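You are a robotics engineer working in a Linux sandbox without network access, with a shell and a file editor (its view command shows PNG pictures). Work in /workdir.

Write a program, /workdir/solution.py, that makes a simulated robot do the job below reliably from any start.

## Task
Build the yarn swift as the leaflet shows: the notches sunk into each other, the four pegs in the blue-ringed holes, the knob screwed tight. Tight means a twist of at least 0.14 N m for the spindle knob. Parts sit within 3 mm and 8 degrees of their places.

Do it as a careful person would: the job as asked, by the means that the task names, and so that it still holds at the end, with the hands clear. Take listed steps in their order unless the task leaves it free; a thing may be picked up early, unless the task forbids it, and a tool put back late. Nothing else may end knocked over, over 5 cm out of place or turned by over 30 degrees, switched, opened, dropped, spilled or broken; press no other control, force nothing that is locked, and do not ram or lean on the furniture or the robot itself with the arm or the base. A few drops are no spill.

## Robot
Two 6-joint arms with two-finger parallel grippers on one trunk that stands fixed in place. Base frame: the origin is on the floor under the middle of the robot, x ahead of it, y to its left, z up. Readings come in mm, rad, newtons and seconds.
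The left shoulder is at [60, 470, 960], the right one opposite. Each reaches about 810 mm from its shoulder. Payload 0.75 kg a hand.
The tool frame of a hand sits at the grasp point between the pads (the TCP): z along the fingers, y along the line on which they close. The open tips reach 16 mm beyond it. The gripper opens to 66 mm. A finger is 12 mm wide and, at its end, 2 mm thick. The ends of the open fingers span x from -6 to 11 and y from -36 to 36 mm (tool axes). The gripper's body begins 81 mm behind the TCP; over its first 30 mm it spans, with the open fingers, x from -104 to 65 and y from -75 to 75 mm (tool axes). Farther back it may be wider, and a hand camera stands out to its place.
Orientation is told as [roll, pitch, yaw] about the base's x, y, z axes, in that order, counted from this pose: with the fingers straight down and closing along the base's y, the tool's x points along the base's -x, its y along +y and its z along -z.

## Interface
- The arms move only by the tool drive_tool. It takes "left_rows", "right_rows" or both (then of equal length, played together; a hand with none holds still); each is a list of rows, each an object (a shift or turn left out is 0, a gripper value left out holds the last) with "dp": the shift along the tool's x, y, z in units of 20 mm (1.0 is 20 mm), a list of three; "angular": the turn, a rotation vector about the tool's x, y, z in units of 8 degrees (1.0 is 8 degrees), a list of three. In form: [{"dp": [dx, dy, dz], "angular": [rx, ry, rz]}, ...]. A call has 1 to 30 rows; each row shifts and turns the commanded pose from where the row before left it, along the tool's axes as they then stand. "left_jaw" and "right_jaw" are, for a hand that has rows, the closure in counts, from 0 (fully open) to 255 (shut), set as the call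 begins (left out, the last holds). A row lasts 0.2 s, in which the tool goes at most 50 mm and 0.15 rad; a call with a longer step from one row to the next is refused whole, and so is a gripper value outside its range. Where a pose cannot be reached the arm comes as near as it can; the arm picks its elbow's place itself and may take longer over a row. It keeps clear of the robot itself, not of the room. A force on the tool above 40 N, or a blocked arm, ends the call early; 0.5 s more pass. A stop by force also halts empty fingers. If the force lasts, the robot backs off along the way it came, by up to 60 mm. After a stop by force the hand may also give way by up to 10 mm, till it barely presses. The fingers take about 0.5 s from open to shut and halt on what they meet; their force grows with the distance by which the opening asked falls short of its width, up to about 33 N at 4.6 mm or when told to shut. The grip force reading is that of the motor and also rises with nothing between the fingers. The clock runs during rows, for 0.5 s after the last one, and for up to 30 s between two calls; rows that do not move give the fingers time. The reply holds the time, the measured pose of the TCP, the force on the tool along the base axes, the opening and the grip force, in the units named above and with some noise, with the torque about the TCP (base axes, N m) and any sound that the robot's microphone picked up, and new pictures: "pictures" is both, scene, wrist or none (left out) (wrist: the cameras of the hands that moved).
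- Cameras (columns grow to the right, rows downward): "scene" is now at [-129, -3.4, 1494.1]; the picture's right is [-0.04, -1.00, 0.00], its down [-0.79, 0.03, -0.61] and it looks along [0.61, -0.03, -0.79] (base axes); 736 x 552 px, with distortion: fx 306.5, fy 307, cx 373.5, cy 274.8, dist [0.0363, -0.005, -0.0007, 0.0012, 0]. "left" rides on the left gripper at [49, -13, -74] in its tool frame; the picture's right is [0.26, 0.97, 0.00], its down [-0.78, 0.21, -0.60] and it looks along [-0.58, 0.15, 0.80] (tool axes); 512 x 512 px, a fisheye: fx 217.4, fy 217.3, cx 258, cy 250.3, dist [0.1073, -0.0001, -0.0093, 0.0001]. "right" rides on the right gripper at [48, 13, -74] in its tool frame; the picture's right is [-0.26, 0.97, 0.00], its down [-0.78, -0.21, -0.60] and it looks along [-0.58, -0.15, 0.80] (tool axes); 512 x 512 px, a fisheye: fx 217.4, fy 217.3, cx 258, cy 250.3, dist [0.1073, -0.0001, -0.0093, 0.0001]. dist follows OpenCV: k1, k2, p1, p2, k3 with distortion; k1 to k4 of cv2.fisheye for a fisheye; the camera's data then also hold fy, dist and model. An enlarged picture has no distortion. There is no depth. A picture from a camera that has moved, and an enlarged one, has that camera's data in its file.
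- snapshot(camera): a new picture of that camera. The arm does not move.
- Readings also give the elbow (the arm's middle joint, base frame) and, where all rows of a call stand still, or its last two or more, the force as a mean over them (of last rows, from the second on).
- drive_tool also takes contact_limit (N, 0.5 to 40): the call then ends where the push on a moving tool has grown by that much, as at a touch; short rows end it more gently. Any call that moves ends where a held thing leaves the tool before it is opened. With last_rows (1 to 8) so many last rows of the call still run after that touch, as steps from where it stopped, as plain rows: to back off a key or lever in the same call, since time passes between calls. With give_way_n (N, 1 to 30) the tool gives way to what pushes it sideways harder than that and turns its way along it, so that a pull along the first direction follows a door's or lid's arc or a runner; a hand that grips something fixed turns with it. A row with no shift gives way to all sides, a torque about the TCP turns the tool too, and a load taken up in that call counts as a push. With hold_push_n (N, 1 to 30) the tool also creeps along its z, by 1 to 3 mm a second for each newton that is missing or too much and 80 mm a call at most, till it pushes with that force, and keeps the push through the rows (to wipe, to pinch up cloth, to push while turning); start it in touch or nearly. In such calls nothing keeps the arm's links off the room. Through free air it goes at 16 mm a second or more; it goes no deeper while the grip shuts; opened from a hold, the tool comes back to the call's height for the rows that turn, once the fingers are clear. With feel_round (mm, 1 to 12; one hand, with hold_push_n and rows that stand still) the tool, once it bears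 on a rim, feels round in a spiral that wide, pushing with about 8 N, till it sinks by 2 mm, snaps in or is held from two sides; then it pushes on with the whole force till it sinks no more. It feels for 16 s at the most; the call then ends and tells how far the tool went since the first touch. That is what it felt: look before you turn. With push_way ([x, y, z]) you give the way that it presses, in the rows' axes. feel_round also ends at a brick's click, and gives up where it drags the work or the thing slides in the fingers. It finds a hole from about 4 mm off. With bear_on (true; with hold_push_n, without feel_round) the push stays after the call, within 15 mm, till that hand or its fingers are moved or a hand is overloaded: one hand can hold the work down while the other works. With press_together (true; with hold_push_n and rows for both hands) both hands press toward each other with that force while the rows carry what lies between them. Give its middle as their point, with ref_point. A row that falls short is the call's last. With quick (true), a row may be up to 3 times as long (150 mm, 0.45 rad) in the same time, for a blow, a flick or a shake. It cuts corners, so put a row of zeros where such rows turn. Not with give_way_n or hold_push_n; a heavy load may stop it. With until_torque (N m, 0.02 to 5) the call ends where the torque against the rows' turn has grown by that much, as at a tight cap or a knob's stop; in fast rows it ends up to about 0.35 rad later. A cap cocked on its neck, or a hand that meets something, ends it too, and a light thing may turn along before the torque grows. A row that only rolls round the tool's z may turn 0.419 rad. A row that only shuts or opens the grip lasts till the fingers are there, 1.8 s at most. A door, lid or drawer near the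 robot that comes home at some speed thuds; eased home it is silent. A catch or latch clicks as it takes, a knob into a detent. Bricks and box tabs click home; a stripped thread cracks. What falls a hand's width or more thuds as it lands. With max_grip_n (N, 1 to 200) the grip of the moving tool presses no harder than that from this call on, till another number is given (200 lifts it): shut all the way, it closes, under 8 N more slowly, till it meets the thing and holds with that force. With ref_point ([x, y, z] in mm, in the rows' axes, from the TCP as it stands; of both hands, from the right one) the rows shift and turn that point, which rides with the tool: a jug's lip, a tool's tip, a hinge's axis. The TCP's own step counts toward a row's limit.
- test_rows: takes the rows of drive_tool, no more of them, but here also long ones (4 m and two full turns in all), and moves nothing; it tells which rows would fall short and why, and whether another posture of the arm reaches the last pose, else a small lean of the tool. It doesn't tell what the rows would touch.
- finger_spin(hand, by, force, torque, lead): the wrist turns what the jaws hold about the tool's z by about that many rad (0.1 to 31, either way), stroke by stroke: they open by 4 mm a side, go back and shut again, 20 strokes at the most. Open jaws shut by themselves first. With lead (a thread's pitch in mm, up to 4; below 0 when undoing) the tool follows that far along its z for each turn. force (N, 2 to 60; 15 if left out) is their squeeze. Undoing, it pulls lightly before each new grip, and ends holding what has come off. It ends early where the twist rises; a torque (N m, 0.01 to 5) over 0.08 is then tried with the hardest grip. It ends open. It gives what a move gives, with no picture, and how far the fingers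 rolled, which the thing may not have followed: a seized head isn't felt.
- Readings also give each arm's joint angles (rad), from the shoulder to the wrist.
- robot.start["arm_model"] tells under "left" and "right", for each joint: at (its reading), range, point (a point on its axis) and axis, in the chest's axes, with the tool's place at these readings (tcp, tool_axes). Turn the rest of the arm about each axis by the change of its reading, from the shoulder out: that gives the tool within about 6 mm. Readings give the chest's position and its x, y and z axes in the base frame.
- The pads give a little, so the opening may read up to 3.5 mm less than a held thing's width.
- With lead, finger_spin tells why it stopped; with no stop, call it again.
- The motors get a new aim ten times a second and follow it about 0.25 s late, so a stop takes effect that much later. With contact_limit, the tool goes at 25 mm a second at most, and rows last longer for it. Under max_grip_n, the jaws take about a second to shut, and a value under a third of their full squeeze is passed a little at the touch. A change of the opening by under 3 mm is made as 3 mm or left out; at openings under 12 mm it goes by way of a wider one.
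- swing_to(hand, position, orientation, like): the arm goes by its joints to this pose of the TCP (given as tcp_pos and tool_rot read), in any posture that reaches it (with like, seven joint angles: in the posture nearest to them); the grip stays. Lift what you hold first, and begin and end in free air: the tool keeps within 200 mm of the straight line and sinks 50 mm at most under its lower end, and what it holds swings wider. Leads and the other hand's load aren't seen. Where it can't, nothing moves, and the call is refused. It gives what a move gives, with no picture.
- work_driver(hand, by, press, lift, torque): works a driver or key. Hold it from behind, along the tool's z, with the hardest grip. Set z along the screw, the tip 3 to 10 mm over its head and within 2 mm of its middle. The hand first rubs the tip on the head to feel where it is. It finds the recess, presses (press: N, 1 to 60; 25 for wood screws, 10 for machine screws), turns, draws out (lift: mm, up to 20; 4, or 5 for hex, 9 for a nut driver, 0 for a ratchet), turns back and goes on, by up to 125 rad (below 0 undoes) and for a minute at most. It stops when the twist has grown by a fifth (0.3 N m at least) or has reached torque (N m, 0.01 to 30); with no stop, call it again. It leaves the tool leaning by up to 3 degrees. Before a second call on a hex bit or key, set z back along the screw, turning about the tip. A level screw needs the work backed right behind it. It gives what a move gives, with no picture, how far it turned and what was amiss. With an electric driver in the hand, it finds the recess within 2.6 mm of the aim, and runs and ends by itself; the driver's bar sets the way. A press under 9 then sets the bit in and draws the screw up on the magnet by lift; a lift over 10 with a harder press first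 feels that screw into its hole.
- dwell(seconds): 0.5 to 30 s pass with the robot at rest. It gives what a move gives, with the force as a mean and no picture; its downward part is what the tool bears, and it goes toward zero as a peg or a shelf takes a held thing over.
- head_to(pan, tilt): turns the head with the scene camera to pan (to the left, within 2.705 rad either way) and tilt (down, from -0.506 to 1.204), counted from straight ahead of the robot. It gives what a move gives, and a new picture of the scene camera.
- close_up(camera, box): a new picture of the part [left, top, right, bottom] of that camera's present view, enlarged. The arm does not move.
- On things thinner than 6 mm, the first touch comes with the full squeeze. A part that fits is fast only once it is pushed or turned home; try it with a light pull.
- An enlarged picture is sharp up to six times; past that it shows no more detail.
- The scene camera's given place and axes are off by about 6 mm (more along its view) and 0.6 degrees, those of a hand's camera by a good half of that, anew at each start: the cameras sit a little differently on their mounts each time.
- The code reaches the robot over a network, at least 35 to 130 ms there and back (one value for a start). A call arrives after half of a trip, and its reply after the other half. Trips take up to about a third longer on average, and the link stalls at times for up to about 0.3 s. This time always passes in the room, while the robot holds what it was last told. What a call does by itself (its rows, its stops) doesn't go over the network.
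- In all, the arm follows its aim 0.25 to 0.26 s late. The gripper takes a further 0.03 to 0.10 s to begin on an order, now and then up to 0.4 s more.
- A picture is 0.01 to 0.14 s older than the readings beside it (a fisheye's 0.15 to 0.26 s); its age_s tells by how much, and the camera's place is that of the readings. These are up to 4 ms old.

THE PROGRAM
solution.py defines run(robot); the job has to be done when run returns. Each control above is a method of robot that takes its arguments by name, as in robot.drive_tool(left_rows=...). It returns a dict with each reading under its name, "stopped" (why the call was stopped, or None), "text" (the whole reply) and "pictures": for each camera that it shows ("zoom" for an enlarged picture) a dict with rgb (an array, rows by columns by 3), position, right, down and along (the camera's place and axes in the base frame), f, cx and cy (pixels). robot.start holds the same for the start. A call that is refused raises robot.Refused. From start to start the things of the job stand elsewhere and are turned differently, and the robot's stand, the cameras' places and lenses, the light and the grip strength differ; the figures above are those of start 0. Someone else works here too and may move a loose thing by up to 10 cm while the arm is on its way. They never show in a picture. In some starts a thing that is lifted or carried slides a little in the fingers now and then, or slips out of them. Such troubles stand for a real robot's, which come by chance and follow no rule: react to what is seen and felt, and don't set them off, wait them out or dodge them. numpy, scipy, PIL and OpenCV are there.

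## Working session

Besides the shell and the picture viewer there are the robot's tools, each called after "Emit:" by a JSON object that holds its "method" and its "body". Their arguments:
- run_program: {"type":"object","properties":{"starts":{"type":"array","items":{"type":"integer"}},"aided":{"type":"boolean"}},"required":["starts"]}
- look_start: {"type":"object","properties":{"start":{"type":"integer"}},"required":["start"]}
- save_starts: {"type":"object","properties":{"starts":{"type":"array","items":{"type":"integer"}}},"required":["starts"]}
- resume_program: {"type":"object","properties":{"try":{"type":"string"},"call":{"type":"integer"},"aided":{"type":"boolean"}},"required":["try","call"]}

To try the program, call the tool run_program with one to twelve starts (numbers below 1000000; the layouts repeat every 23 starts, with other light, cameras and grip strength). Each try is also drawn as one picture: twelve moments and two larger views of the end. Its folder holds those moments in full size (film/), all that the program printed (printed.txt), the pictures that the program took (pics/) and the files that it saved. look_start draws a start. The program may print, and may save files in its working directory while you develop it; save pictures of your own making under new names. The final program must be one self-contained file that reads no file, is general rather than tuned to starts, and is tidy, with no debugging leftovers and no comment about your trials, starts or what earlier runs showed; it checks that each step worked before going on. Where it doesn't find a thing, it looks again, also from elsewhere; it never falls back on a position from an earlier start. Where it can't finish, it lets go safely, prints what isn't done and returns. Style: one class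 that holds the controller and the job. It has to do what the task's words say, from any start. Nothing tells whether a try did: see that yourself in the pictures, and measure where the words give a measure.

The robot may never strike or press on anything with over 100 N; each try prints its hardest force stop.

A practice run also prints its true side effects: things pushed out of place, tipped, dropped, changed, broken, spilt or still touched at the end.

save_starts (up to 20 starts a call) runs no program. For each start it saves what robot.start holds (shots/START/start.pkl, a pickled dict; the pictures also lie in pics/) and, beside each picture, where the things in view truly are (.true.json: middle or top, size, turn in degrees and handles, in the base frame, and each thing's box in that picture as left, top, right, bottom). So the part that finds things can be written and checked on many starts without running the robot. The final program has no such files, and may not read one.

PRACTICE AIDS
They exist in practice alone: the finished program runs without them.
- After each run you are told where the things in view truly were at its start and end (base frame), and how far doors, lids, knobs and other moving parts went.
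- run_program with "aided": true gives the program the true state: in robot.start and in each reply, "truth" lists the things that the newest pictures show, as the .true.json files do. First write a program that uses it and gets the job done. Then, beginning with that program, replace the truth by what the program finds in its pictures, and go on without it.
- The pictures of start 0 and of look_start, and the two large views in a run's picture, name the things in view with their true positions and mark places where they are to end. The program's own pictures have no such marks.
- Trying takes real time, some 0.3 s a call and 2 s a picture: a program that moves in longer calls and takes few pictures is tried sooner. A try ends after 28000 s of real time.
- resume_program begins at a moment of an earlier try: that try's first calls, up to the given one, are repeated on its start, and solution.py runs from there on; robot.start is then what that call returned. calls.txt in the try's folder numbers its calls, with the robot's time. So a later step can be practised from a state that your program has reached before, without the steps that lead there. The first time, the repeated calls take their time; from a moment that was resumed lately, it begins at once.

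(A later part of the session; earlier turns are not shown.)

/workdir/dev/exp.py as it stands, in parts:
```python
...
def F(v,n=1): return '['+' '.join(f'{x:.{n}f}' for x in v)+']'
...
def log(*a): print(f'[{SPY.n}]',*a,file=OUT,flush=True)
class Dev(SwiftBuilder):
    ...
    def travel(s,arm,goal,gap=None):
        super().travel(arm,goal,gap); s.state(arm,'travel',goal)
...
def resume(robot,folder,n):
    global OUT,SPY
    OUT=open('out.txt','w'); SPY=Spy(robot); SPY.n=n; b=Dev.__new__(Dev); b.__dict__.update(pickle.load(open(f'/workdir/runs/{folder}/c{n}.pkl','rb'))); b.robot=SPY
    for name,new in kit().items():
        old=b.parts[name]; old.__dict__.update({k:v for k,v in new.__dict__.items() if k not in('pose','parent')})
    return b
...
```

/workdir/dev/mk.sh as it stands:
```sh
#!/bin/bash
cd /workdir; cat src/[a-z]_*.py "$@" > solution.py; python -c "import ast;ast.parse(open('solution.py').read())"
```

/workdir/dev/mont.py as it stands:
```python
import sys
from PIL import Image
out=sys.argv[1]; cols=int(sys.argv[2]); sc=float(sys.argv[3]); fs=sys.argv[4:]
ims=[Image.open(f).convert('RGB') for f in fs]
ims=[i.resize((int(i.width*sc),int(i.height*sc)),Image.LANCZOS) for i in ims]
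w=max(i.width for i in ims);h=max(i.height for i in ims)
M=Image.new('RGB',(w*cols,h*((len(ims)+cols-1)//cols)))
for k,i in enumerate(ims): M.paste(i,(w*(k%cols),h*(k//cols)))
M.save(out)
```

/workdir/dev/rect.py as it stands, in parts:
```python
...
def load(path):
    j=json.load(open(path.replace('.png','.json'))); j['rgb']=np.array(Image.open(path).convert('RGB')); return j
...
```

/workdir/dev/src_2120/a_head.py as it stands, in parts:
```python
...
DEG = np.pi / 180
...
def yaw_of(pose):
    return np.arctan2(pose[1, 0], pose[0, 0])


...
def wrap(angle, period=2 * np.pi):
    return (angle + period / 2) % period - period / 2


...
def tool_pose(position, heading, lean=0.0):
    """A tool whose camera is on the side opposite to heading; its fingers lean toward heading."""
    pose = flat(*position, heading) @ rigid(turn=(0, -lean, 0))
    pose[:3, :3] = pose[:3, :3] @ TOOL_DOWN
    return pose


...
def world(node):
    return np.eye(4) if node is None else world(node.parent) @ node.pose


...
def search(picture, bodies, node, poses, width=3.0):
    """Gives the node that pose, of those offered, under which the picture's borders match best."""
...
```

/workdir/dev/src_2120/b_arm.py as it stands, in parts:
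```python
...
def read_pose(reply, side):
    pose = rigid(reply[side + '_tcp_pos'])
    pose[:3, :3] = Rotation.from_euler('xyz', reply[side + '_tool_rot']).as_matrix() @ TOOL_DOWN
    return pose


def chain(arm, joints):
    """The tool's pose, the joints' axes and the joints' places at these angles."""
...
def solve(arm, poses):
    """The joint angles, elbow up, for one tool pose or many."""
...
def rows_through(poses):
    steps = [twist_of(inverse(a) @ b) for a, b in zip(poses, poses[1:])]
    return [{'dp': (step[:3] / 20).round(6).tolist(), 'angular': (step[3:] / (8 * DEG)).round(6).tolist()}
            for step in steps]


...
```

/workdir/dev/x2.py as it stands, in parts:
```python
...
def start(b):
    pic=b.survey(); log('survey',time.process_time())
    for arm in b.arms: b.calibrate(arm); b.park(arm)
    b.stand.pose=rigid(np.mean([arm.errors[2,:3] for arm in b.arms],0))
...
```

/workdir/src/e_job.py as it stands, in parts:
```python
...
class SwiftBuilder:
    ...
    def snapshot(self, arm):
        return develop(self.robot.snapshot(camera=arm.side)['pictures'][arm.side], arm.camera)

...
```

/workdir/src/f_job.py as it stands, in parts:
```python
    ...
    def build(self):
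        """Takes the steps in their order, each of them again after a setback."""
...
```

Emit:
{"method": "resume_program", "body": {"try": "048_start134", "call": 308}}

```text
start 134: the program ran to its end; ended at 623 s after 2 calls; force stops 0; side effects: sw peg2 is still touched; picture: runs/050_start134/film.png
truly, at the start (base frame, mm): long swift foot middle [493.0, -112.0, 785.0], turned 84.0 degrees; short swift foot middle [432.0, 152.0, 750.0], turned 19.0 degrees; tall spacer middle [411.0, -176.0, 755.0], turned -119.0 degrees; lower swift arm middle [450.0, 383.0, 749.0], turned -30.0 degrees; upper swift arm middle [454.0, 252.0, 749.0], turned 0.0 degrees; nylon washer middle [295.0, -172.0, 745.0], turned -87.0 degrees; skein peg middle [615.0, -328.0, 802.0], turned -128.0 degrees; skein peg middle [589.0, -362.0, 802.0], turned -128.0 degrees; skein peg middle [563.0, -396.0, 802.0], turned -128.0 degrees; skein peg middle [536.0, -430.0, 802.0], turned -128.0 degrees; yarn guide post middle [510.0, -464.0, 810.0], turned -128.0 degrees; spindle knob middle [281.0, -445.0, 751.0], turned 116.0 degrees; peg block middle [563.0, -396.0, 752.0], turned -128.0 degrees
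truly, at the end (base frame, mm): long swift foot middle [419.0, -46.0, 785.0], turned -32.0 degrees; short swift foot middle [385.0, -25.0, 750.0], turned -121.0 degrees; lower swift arm middle [385.0, -25.0, 799.0], turned -166.0 degrees; upper swift arm middle [385.0, -25.0, 799.0], turned -76.0 degrees; nylon washer middle [385.0, -25.0, 813.0], turned -113.0 degrees; skein peg middle [614.0, -328.0, 802.0], turned -128.0 degrees; skein peg middle [468.0, -42.0, 855.0], turned -122.0 degrees; skein peg middle [562.0, -396.0, 802.0], turned -128.0 degrees; skein peg middle [535.0, -430.0, 802.0], turned -128.0 degrees; yarn guide post middle [509.0, -464.0, 810.0], turned -128.0 degrees; spindle knob middle [385.0, -25.0, 830.0], turned -89.0 degrees; swift leaflet middle [711.0, -51.0, 873.0], turned -93.0 degrees; peg block middle [562.0, -396.0, 752.0], turned -128.0 degrees
t: 623.1
left_tcp_pos: [239.0, 657.7, 1003.7]
left_tool_rot: [0.017, 0.0, 0.742]
left_wrist_force: [0.1, 1.0, -0.5]
left_mean force: [0.41, 0.14, -0.2]
left_moment: [-0.01, -0.01, -0.01]
left_finger_gap: 18.5
left_grasp_force: 0.0
left_joint angles: [-0.796, -0.311, 0.0, 2.084, -0.017, 1.367, -0.052]
left_elbow: [36.2, 444.9, 1263.9]
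right_tcp_pos: [463.9, -37.7, 863.7]
right_tool_rot: [-0.279, -0.845, -0.325]
right_wrist_force: [-3.2, -6.2, 0.0]
right_mean force: [-2.16, -3.77, 0.46]
right_moment: [-0.06, 0.0, -0.05]
right_finger_gap: 12.5
right_grasp_force: 33.5
right_joint angles: [1.077, 1.223, 0.0, 0.398, -0.862, 1.688, 1.494]
right_elbow: [203.0, -204.0, 1006.1]
right joints allow a turn about the tool's z of: [1.396, -4.538]
chest position: [-0.0, -0.1, 959.9]
chest axes: [[1.0, 0.0, 0.0], [0.0, 1.0, 0.0], [0.0, 0.0, 1.0]]
head pan, tilt: [-0.002, 0.902]
None ['stopped', 'text', 't', 'left_tcp_pos', 'left_tool_rot', 'left_wrist_force', 'left_mean force', 'left_moment', 'left_finger_gap', 'left_grasp_force', 'left_joint angles', 'left_elbow', 'right_tcp_pos', 'right_tool_rot', 'right_wrist_force', 'right_mean force', 'right_moment', 'right_finger_gap', 'right_grasp_force', 'right_joint angles', 'right_elbow', "right joints allow a turn about the tool's z of", 'chest position', 'chest axes', 'head pan, tilt', 'pictures', 'arm_model']
{'stopped': None, 'text': 'every row is in reach', 'every row is in reach': '', 'pictures': {}}
{'stopped': None, 'text': 'every row is in reach', 'every row is in reach': '', 'pictures': {}}
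```

Emit:
{"method": "resume_program", "body": {"try": "048_start124", "call": 165}}

```text
start 124: the program ran to its end; ended at 355 s after 2 calls; force stops 0; side effects: none; picture: runs/051_start124/film.png
truly, at the start (base frame, mm): long swift foot middle [409.0, -12.0, 785.0], turned -62.0 degrees; short swift foot middle [379.0, 274.0, 750.0], turned 172.0 degrees; tall spacer middle [365.0, -207.0, 755.0], turned 158.0 degrees; lower swift arm middle [324.0, 443.0, 749.0], turned 9.0 degrees; upper swift arm middle [377.0, 343.0, 749.0], turned 0.0 degrees; nylon washer middle [189.0, 25.0, 745.0], turned -109.0 degrees; skein peg middle [503.0, -207.0, 802.0], turned -68.0 degrees; skein peg middle [519.0, -247.0, 802.0], turned -68.0 degrees; skein peg middle [535.0, -287.0, 802.0], turned -68.0 degrees; skein peg middle [551.0, -327.0, 802.0], turned -68.0 degrees; yarn guide post middle [567.0, -367.0, 810.0], turned -68.0 degrees; spindle knob middle [313.0, -379.0, 751.0], turned -77.0 degrees; peg block middle [535.0, -287.0, 752.0], turned -68.0 degrees; swift leaflet middle [719.0, -38.0, 873.0], turned -89.0 degrees
truly, at the end (base frame, mm): long swift foot middle [426.0, -29.0, 785.0], turned -30.0 degrees; short swift foot middle [391.0, -9.0, 750.0], turned -120.0 degrees; tall spacer middle [391.0, -10.0, 775.0], turned 128.0 degrees; lower swift arm middle [391.0, -10.0, 799.0], turned -164.0 degrees; upper swift arm middle [391.0, -9.0, 799.0], turned 106.0 degrees; nylon washer middle [189.0, 25.0, 745.0], turned -109.0 degrees; skein peg middle [503.0, -207.0, 802.0], turned -68.0 degrees; skein peg middle [519.0, -247.0, 802.0], turned -68.0 degrees; skein peg middle [535.0, -287.0, 802.0], turned -68.0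 degrees; skein peg middle [551.0, -327.0, 802.0], turned -68.0 degrees; yarn guide post middle [567.0, -367.0, 810.0], turned -68.0 degrees; spindle knob middle [313.0, -379.0, 751.0], turned -77.0 degrees
t: 355.0
left_tcp_pos: [188.3, 23.5, 846.7]
left_tool_rot: [0.007, -0.462, -3.03]
left_wrist_force: [-0.8, 1.6, 1.0]
left_moment: [-0.02, -0.04, 0.0]
left_finger_gap: 41.7
left_grasp_force: 0.1
left_joint angles: [1.108, 0.621, 0.0, 1.45, 0.457, 1.265, -2.103]
left_elbow: [159.9, 270.0, 1169.1]
left hand out of reach, approached as far as the arm can: row 23 (row 23: the arm would meet the robot's body; short by 15.0 mm and 0.0 rad)
right_tcp_pos: [247.3, -650.3, 998.9]
right_tool_rot: [0.058, 0.047, -0.829]
right_wrist_force: [1.5, -2.0, -0.5]
right_moment: [-0.06, -0.02, 0.04]
right_finger_gap: 45.6
right_grasp_force: 0.0
right_joint angles: [-0.81, -0.272, 0.0, 2.068, 0.059, 1.395, 0.007]
right_elbow: [43.9, -453.1, 1265.0]
left joints allow a turn about the tool's z of: [0.873, -5.061]
chest position: [0.1, 0.1, 959.9]
chest axes: [[1.0, 0.0, 0.0], [0.0, 1.0, 0.0], [0.0, 0.0, 1.0]]
head pan, tilt: [0.0, 0.902]
None ['stopped', 'text', 't', 'left_tcp_pos', 'left_tool_rot', 'left_wrist_force', 'left_moment', 'left_finger_gap', 'left_grasp_force', 'left_joint angles', 'left_elbow', 'left hand out of reach, approached as far as the arm can', 'right_tcp_pos', 'right_tool_rot', 'right_wrist_force', 'right_moment', 'right_finger_gap', 'right_grasp_force', 'right_joint angles', 'right_elbow', "left joints allow a turn about the tool's z of", 'chest position', 'chest axes', 'head pan, tilt', 'pictures', 'arm_model']
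{'stopped': None, 'text': "left hand would fall short: row 1, 2, 3, 4, 5, 6, 7, 8 (row 1: the arm would meet the robot's body; short by 10.0 mm and 0.0 rad; no clear posture reaches the last pose from here)", 'left hand would fall short': "row 1, 2, 3, 4, 5, 6, 7, 8 (row 1: the arm would meet the robot's body; short by 10.0 mm and 0.0 rad; no clear posture reaches the last pose from here)", 'pictures': {}}
{'stopped': None, 'text': 'every row is in reach', 'every row is in reach': '', 'pictures': {}}
```

```bash
cd /workdir; cat > dev/x12.py <<'E'
import re
def run(robot):
    b=resume(robot,'048_start124',163); arm=b.arms[0]
    b.travel(arm,tool_pose((330,60,940),-160*DEG,20*DEG),41)
    cur=chain(arm,arm.command)[0]
    for z in (750,800,850):
      for heading in (180,-150,-120,-90,0):
        row=[]
        for lean in (-25,0,12,24,36,44,51,58,65):
            if heading==0: lean=-lean
            P=[cur,tool_pose((340,25,900),heading*DEG,lean*DEG)]+[tool_pose((x,25,z),heading*DEG,lean*DEG) for x in np.arange(300,160,-5)]
            try: t=robot.test_rows(left_rows=rows_through(P))['text']
            except robot.Refused as e: t=str(e); print(t)
            m=re.search(r'\(row (\d+): ([^;]*)',t)
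            row.append(f"{lean}:{300-5*(int(m[1])-3)}{'' if 'body' in m[2] else '?'}" if m else f'{lean}:ok')
        print(z,heading,*row)
E
dev/mk.sh dev/exp.py dev/x12.py
```

```text
(no output)
```

Emit:
{"method": "resume_program", "body": {"try": "048_start124", "call": 163}}

```text
start 124: the program ran to its end; ended at 374 s after 137 calls; force stops 0; side effects: none; picture: runs/052_start124/film.png
truly, at the start (base frame, mm): long swift foot middle [409.0, -12.0, 785.0], turned -62.0 degrees; short swift foot middle [379.0, 274.0, 750.0], turned 172.0 degrees; tall spacer middle [365.0, -207.0, 755.0], turned 158.0 degrees; lower swift arm middle [324.0, 443.0, 749.0], turned 9.0 degrees; upper swift arm middle [377.0, 343.0, 749.0], turned 0.0 degrees; nylon washer middle [189.0, 25.0, 745.0], turned -109.0 degrees; skein peg middle [503.0, -207.0, 802.0], turned -68.0 degrees; skein peg middle [519.0, -247.0, 802.0], turned -68.0 degrees; skein peg middle [535.0, -287.0, 802.0], turned -68.0 degrees; skein peg middle [551.0, -327.0, 802.0], turned -68.0 degrees; yarn guide post middle [567.0, -367.0, 810.0], turned -68.0 degrees; spindle knob middle [313.0, -379.0, 751.0], turned -77.0 degrees; peg block middle [535.0, -287.0, 752.0], turned -68.0 degrees; swift leaflet middle [719.0, -38.0, 873.0], turned -89.0 degrees
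truly, at the end (base frame, mm): long swift foot middle [426.0, -29.0, 785.0], turned -30.0 degrees; short swift foot middle [391.0, -9.0, 750.0], turned -120.0 degrees; lower swift arm middle [391.0, -10.0, 799.0], turned -164.0 degrees; upper swift arm middle [391.0, -9.0, 799.0], turned 106.0 degrees; skein peg middle [503.0, -207.0, 802.0], turned -68.0 degrees; skein peg middle [519.0, -247.0, 802.0], turned -68.0 degrees; skein peg middle [535.0, -287.0, 802.0], turned -68.0 degrees; skein peg middle [551.0, -327.0, 802.0], turned -68.0 degrees; yarn guide post middle [567.0, -367.0, 810.0], turned -68.0 degrees; spindle knob middle [313.0, -379.0, 751.0], turned -77.0 degrees; swift leaflet middle [719.0, -38.0, 873.0], turned -89.0 degrees; peg block middle [535.0, -287.0, 752.0], turned -68.0 degrees
750 180 -25:305 0:205 12:195 24:185 36:180 44:310? 51:310? 58:310? 65:310?
750 -150 -25:305 0:230 12:215 24:205 36:195 44:195 51:190 58:190 65:185
750 -120 -25:270 0:250 12:245 24:235 36:225 44:220 51:220 58:215 65:215
750 -90 -25:255 0:255 12:255 24:255 36:255 44:255 51:250 58:250 65:250
750 0 25:270 0:245 -12:220 -24:185 -36:180 -44:310? -51:310? -58:310? -65:310?
800 180 -25:220 0:200 12:190 24:190 36:190 44:310? 51:310? 58:310? 65:310?
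800 -150 -25:240 0:215 12:210 24:205 36:200 44:200 51:200 58:205 65:205
800 -120 -25:240 0:225 12:220 24:215 36:210 44:210 51:210 58:205 65:205
800 -90 -25:225 0:220 12:225 24:225 36:225 44:225 51:250 58:255 65:255
800 0 25:225 0:195 -12:190 -24:195 -36:195 -44:310? -51:310? -58:310? -65:310?
850 180 -25:170 0:180 12:180 24:180 36:180 44:310? 51:310? 58:310? 65:310?
850 -150 -25:185 0:190 12:190 24:195 36:190 44:195 51:195 58:195 65:195
850 -120 -25:195 0:200 12:200 24:200 36:200 44:200 51:200 58:200 65:200
850 -90 -25:200 0:200 12:200 24:200 36:200 44:200 51:200 58:200 65:200
850 0 25:180 0:185 -12:180 -24:180 -36:180 -44:310? -51:310? -58:310? -65:310?
```

```bash
cd /workdir; grep -h "STEP post" runs/048_start13{2,3,5}/out.txt | head -20; cat > dev/states.py <<'E'
import glob,re
def auto(robot,pattern):
    t=robot.start['t']; best=[]
    for f in glob.glob(f'/workdir/runs/{pattern}/calls.txt'):
        d=os.path.dirname(f)
        for l in open(f):
            w=l.split()
            if w and w[0].isdigit() and os.path.exists(f'{d}/c{w[0]}.pkl') and abs(float(w[1])-t)<2.5:
                s=pickle.load(open(f'{d}/c{w[0]}.pkl','rb'))
                best.append((abs(float(w[1])-t)*0.01+sum(np.abs(a.joints-solve(a,read_pose(robot.start,a.side))).sum() for a in s['arms']),os.path.basename(d),int(w[0])))
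    return resume(robot,*min(best)[1:])
E
cat > dev/x9.py <<'E'
def post(b,tag):
    T=b.robot.snapshot(camera='scene')['truth']; r=SPY.last
    for t in T:
        if 'post' in t['name']: log('P',tag,F(t['centre'],0),f"t{t['tilt']}",'true-model',round(wrap(t['yaw']-yaw_of(world(b.parts['post']))/DEG,180)),'true',t['yaw'])
class Dev(Dev):
    def set_gap(s,arm,gap):
        post(s,'before gap'); super().set_gap(arm,gap); post(s,'after gap')
    def look(s,*a,**k):
        r=super().look(*a,**k)
        if a[0].held: post(s,'look')
        return r
    def mount(s,part):
        try: super().mount(part)
        finally: post(s,'END')
def run(robot):
    auto(robot,'048*').build()
E
dev/mk.sh dev/exp.py dev/states.py dev/x9.py
```

```text
[427] STEP post t 869.9
[454] STEP post t 916.6
[488] STEP post t 970.7
[382] STEP post t 726.6
[433] STEP post t 799.6
[469] STEP post t 852.2
[502] STEP post t 902.3
[401] STEP post t 779.2
[428] STEP post t 824.9
[456] STEP post t 874.2
[486] STEP post t 923.2
[512] STEP post t 967.1
[541] STEP post t 1014.8
```

Emit:
{"method": "resume_program", "body": {"try": "048_start135", "call": 401, "aided": true}}

```text
start 135: the program ran to its end; ended at 1067 s after 213 calls; force stops 0; side effects: none; picture: runs/053_start135/film.png
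truly, at the start (base frame, mm): long swift foot middle [505.0, 103.0, 785.0], turned 12.0 degrees; short swift foot middle [624.0, 224.0, 750.0], turned 0.0 degrees; tall spacer middle [488.0, -429.0, 755.0], turned 134.0 degrees; lower swift arm middle [552.0, 418.0, 749.0], turned -5.0 degrees; upper swift arm middle [581.0, 314.0, 749.0], turned 2.0 degrees; nylon washer middle [370.0, -89.0, 745.0], turned 142.0 degrees; skein peg middle [636.0, -172.0, 802.0], turned -101.0 degrees; skein peg middle [628.0, -214.0, 802.0], turned -101.0 degrees; skein peg middle [620.0, -256.0, 802.0], turned -101.0 degrees; skein peg middle [611.0, -298.0, 802.0], turned -101.0 degrees; yarn guide post middle [603.0, -340.0, 810.0], turned -101.0 degrees; spindle knob middle [469.0, -290.0, 751.0], turned 91.0 degrees
truly, at the end (base frame, mm): long swift foot middle [408.0, -68.0, 785.0], turned -56.0 degrees; short swift foot middle [386.0, -35.0, 750.0], turned -145.0 degrees; tall spacer middle [386.0, -35.0, 775.0], turned -176.0 degrees; lower swift arm middle [386.0, -35.0, 799.0], turned 169.0 degrees; upper swift arm middle [385.0, -35.0, 799.0], turned -102.0 degrees; nylon washer middle [386.0, -35.0, 813.0], turned 130.0 degrees; skein peg middle [494.0, -57.0, 847.0], turned -11.0 degrees; skein peg middle [280.0, -14.0, 847.0], turned 78.0 degrees; skein peg middle [363.0, -141.0, 847.0], turned -101.0 degrees; skein peg middle [407.0, 71.0, 847.0], turned -10.0 degrees; yarn guide post middle [488.0, -186.0, 806.0], turned -42.0 degrees; spindle knob middle [386.0, -35.0, 830.0], turned -76.0 degrees
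post: the eye of the post is turned
post: the eye of the post is turned
post: the eye of the post is turned
post: the eye of the post is turned
post: the eye of the post is turned
post: the eye of the post is turned
Not done: post, final check
```

Emit:
{"method": "resume_program", "body": {"try": "048_start132", "call": 427, "aided": true}}

```text
start 132: the program ran to its end; ended at 1032 s after 125 calls; force stops 0; side effects: none; picture: runs/054_start132/film.png
truly, at the start (base frame, mm): long swift foot middle [383.0, -294.0, 785.0], turned -109.0 degrees; short swift foot middle [380.0, 34.0, 750.0], turned -90.0 degrees; tall spacer middle [301.0, -48.0, 755.0], turned -78.0 degrees; lower swift arm middle [473.0, 449.0, 749.0], turned -148.0 degrees; upper swift arm middle [504.0, 289.0, 749.0], turned -4.0 degrees; nylon washer middle [568.0, -153.0, 745.0], turned 179.0 degrees; skein peg middle [522.0, -240.0, 802.0], turned -84.0 degrees; skein peg middle [527.0, -283.0, 802.0], turned -84.0 degrees; skein peg middle [532.0, -326.0, 802.0], turned -84.0 degrees; skein peg middle [537.0, -368.0, 802.0], turned -84.0 degrees; yarn guide post middle [542.0, -411.0, 810.0], turned -84.0 degrees; spindle knob middle [411.0, -532.0, 751.0], turned -43.0 degrees; peg block middle [532.0, -326.0, 752.0], turned -84.0 degrees
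truly, at the end (base frame, mm): long swift foot middle [360.0, -39.0, 785.0], turned -78.0 degrees; short swift foot middle [351.0, 0.0, 750.0], turned -169.0 degrees; tall spacer middle [351.0, 0.0, 775.0], turned -143.0 degrees; lower swift arm middle [351.0, 0.0, 799.0], turned 146.0 degrees; upper swift arm middle [351.0, 0.0, 799.0], turned 56.0 degrees; nylon washer middle [351.0, 0.0, 813.0], turned -140.0 degrees; skein peg middle [443.0, -61.0, 847.0], turned 57.0 degrees; skein peg middle [260.0, 61.0, 847.0], turned 55.0 degrees; skein peg middle [289.0, -92.0, 847.0], turned 147.0 degrees; skein peg middle [412.0, 90.0, 847.0], turned 58.0 degrees; yarn guide post middle [389.0, -178.0, 806.0], turned -66.0 degrees; spindle knob middle [351.0, 0.0, 830.0], turned 62.0 degrees
post: the eye of the post is turned
post: the eye of the post is turned
The swift is built.
```

```bash
cd /workdir; for d in 053_start135 054_start132; do grep -E "\] P |RELEASE|TAKE|  gap" runs/$d/out.txt | cut -c1-120 | head -48; echo; done
```

```text
[401] TAKE post right cost 0.5 at [0 0 52] z [0.41 0.00 -0.91] cpu 1
[409] P before gap [602 -341 810] t0 true-model 0 true -101.0
[410]   gap  F [-1 -0 0] gap 12.5
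[411] P after gap [603 -341 810] t0 true-model 0 true -101.0
[414] P look [603 -341 841] t0 true-model 1 true -100.0
[417] P look [490 -184 843] t1 true-model -23 true -79.0
[420] P look [490 -188 826] t2 true-model -23 true -80.0
[426] RELEASE post [0.1 -0.3 0.3 0.1 0.0 179.9]
[427] P before gap [488 -187 806] t1 true-model -23 true -79.0
[428]   gap  F [1 0 1] gap 26.4
[429] P after gap [488 -186 806] t0 true-model -23 true -79.0
[432] P END [488 -185 806] t0 true-model -14 true -79.0
[438] TAKE post right cost 0.5 at [0 0 52] z [0.41 0.00 -0.91] cpu 8
[448] P before gap [488 -185 806] t0 true-model -14 true -79.0
[449]   gap  F [0 -1 1] gap 12.5
[450] P after gap [487 -186 806] t1 true-model -15 true -80.0
[453] P look [486 -186 836] t0 true-model -14 true -79.0
[456] P look [488 -187 841] t1 true-model -14 true -71.0
[459] P look [488 -187 826] t2 true-model -14 true -71.0
[463] RELEASE post [0.1 -0.6 0.9 -0.1 0.4 180.0]
[464] P before gap [487 -187 806] t1 true-model -14 true -71.0
[465]   gap  F [0 -0 1] gap 26.4
[466] P after gap [487 -187 806] t0 true-model -15 true -72.0
[469] P END [487 -187 806] t0 true-model 1 true -72.0
[476] TAKE post right cost 0.5 at [0 0 52] z [0.41 0.00 -0.91] cpu 11
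[484] P before gap [487 -187 806] t0 true-model 1 true -72.0
[485]   gap  F [-0 0 2] gap 12.5
[486] P after gap [487 -186 806] t0 true-model 2 true -71.0
[489] P look [487 -187 836] t1 true-model 2 true -71.0
[492] P look [488 -189 843] t1 true-model 2 true -54.0
[495] P look [489 -188 825] t1 true-model 2 true -55.0
[499] RELEASE post [-0.2 0.9 0.9 0.4 0.2 179.7]
[500] P before gap [489 -187 806] t1 true-model 2 true -55.0
[501]   gap  F [1 1 1] gap 26.4
[502] P after gap [488 -186 806] t0 true-model 2 true -55.0
[505] P END [488 -186 806] t0 true-model 11 true -55.0
[511] TAKE post right cost 0.5 at [0 0 52] z [0.41 0.00 -0.91] cpu 14
[518] P before gap [488 -186 806] t0 true-model 10 true -55.0
[519]   gap  F [-2 -1 2] gap 12.5
[520] P after gap [488 -186 806] t0 true-model 10 true -55.0
[523] P look [488 -186 837] t0 true-model 10 true -55.0
[526] P look [490 -185 841] t2 true-model 11 true -45.0
[529] P look [490 -186 825] t2 true-model 10 true -46.0
[532] RELEASE post [0.3 0.6 1.0 -0.0 -0.2 180.0]
[533] P before gap [490 -186 806] t2 true-model 11 true -45.0
[534]   gap  F [-4 -2 0] gap 26.4
[535] P after gap [489 -185 806] t0 true-model 11 true -45.0
[538] P END [489 -185 806] t0 true-model 2 true -45.0

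[427] TAKE post right cost 0.5 at [-0 0 52] z [0.41 0.00 -0.91] cpu 1
[435] P before gap [542 -412 810] t0 true-model 0 true -83.0
[436]   gap  F [1 0 2] gap 12.5
[437] P after gap [542 -412 810] t0 true-model 0 true -83.0
[440] P look [542 -412 837] t0 true-model 1 true -82.0
[443] P look [388 -180 843] t1 true-model 9 true -70.0
[446] P look [388 -179 826] t1 true-model 8 true -70.0
[454] P look [389 -177 828] t1 true-model 11 true -68.0
[458] RELEASE post [0.2 -0.1 1.7 0.3 -0.3 179.9]
[459] P before gap [389 -179 806] t1 true-model 12 true -67.0
[460]   gap  F [-1 0 -0] gap 26.5
[461] P after gap [389 -178 806] t0 true-model 11 true -67.0
[464] P END [389 -178 806] t0 true-model 0 true -67.0
[471] TAKE post right cost 0.5 at [0 0 52] z [0.41 0.00 -0.91] cpu 5
[478] P before gap [389 -178 806] t0 true-model 0 true -67.0
[479]   gap  F [0 -0 1] gap 12.5
[480] P after gap [389 -178 806] t0 true-model 0 true -67.0
[483] P look [388 -177 836] t0 true-model 0 true -67.0
[486] P look [389 -179 841] t1 true-model 0 true -79.0
[489] P look [388 -179 823] t1 true-model -1 true -79.0
[497] P look [390 -177 826] t1 true-model 0 true -79.0
[504] RELEASE post [-0.8 0.1 1.7 0.4 -0.3 179.9]
[505] P before gap [388 -179 806] t1 true-model -1 true -79.0
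[506]   gap  F [-1 -0 1] gap 26.5
[507] P after gap [389 -178 806] t0 true-model -1 true -79.0
[510] P END [389 -178 806] t0 true-model 13 true -79.0
[517] TAKE post right cost 0.5 at [0 0 52] z [0.39 0.11 -0.91] cpu 9
[526] P before gap [389 -178 806] t0 true-model 13 true -79.0
[527]   gap  F [-2 -0 0] gap 12.5
[528] P after gap [388 -178 806] t1 true-model 13 true -79.0
[531] P look [388 -178 836] t1 true-model 13 true -79.0
[534] P look [390 -179 840] t1 true-model 13 true -66.0
[537] P look [389 -179 824] t1 true-model 12 true -66.0
[540] RELEASE post [-0.1 0.3 1.6 0.0 0.1 179.7]
[541] P before gap [389 -178 806] t0 true-model 13 true -66.0
[542]   gap  F [-3 -1 1] gap 26.5
[543] P after gap [389 -178 806] t0 true-model 12 true -66.0
[546] P END [389 -178 806] t0 true-model 8 true -66.0
```

```bash
cd /workdir; ls runs/053_start135/o*.jpg | head -8 | tr '\n' ' '; python dev/mont.py /tmp/m.jpg 2 0.9 runs/053_start135/o416.jpg runs/053_start135/o431.jpg
```

```text
runs/053_start135/o404.jpg runs/053_start135/o406.jpg runs/053_start135/o413.jpg runs/053_start135/o416.jpg runs/053_start135/o419.jpg runs/053_start135/o431.jpg runs/053_start135/o441.jpg runs/053_start135/o446.jpg 
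```

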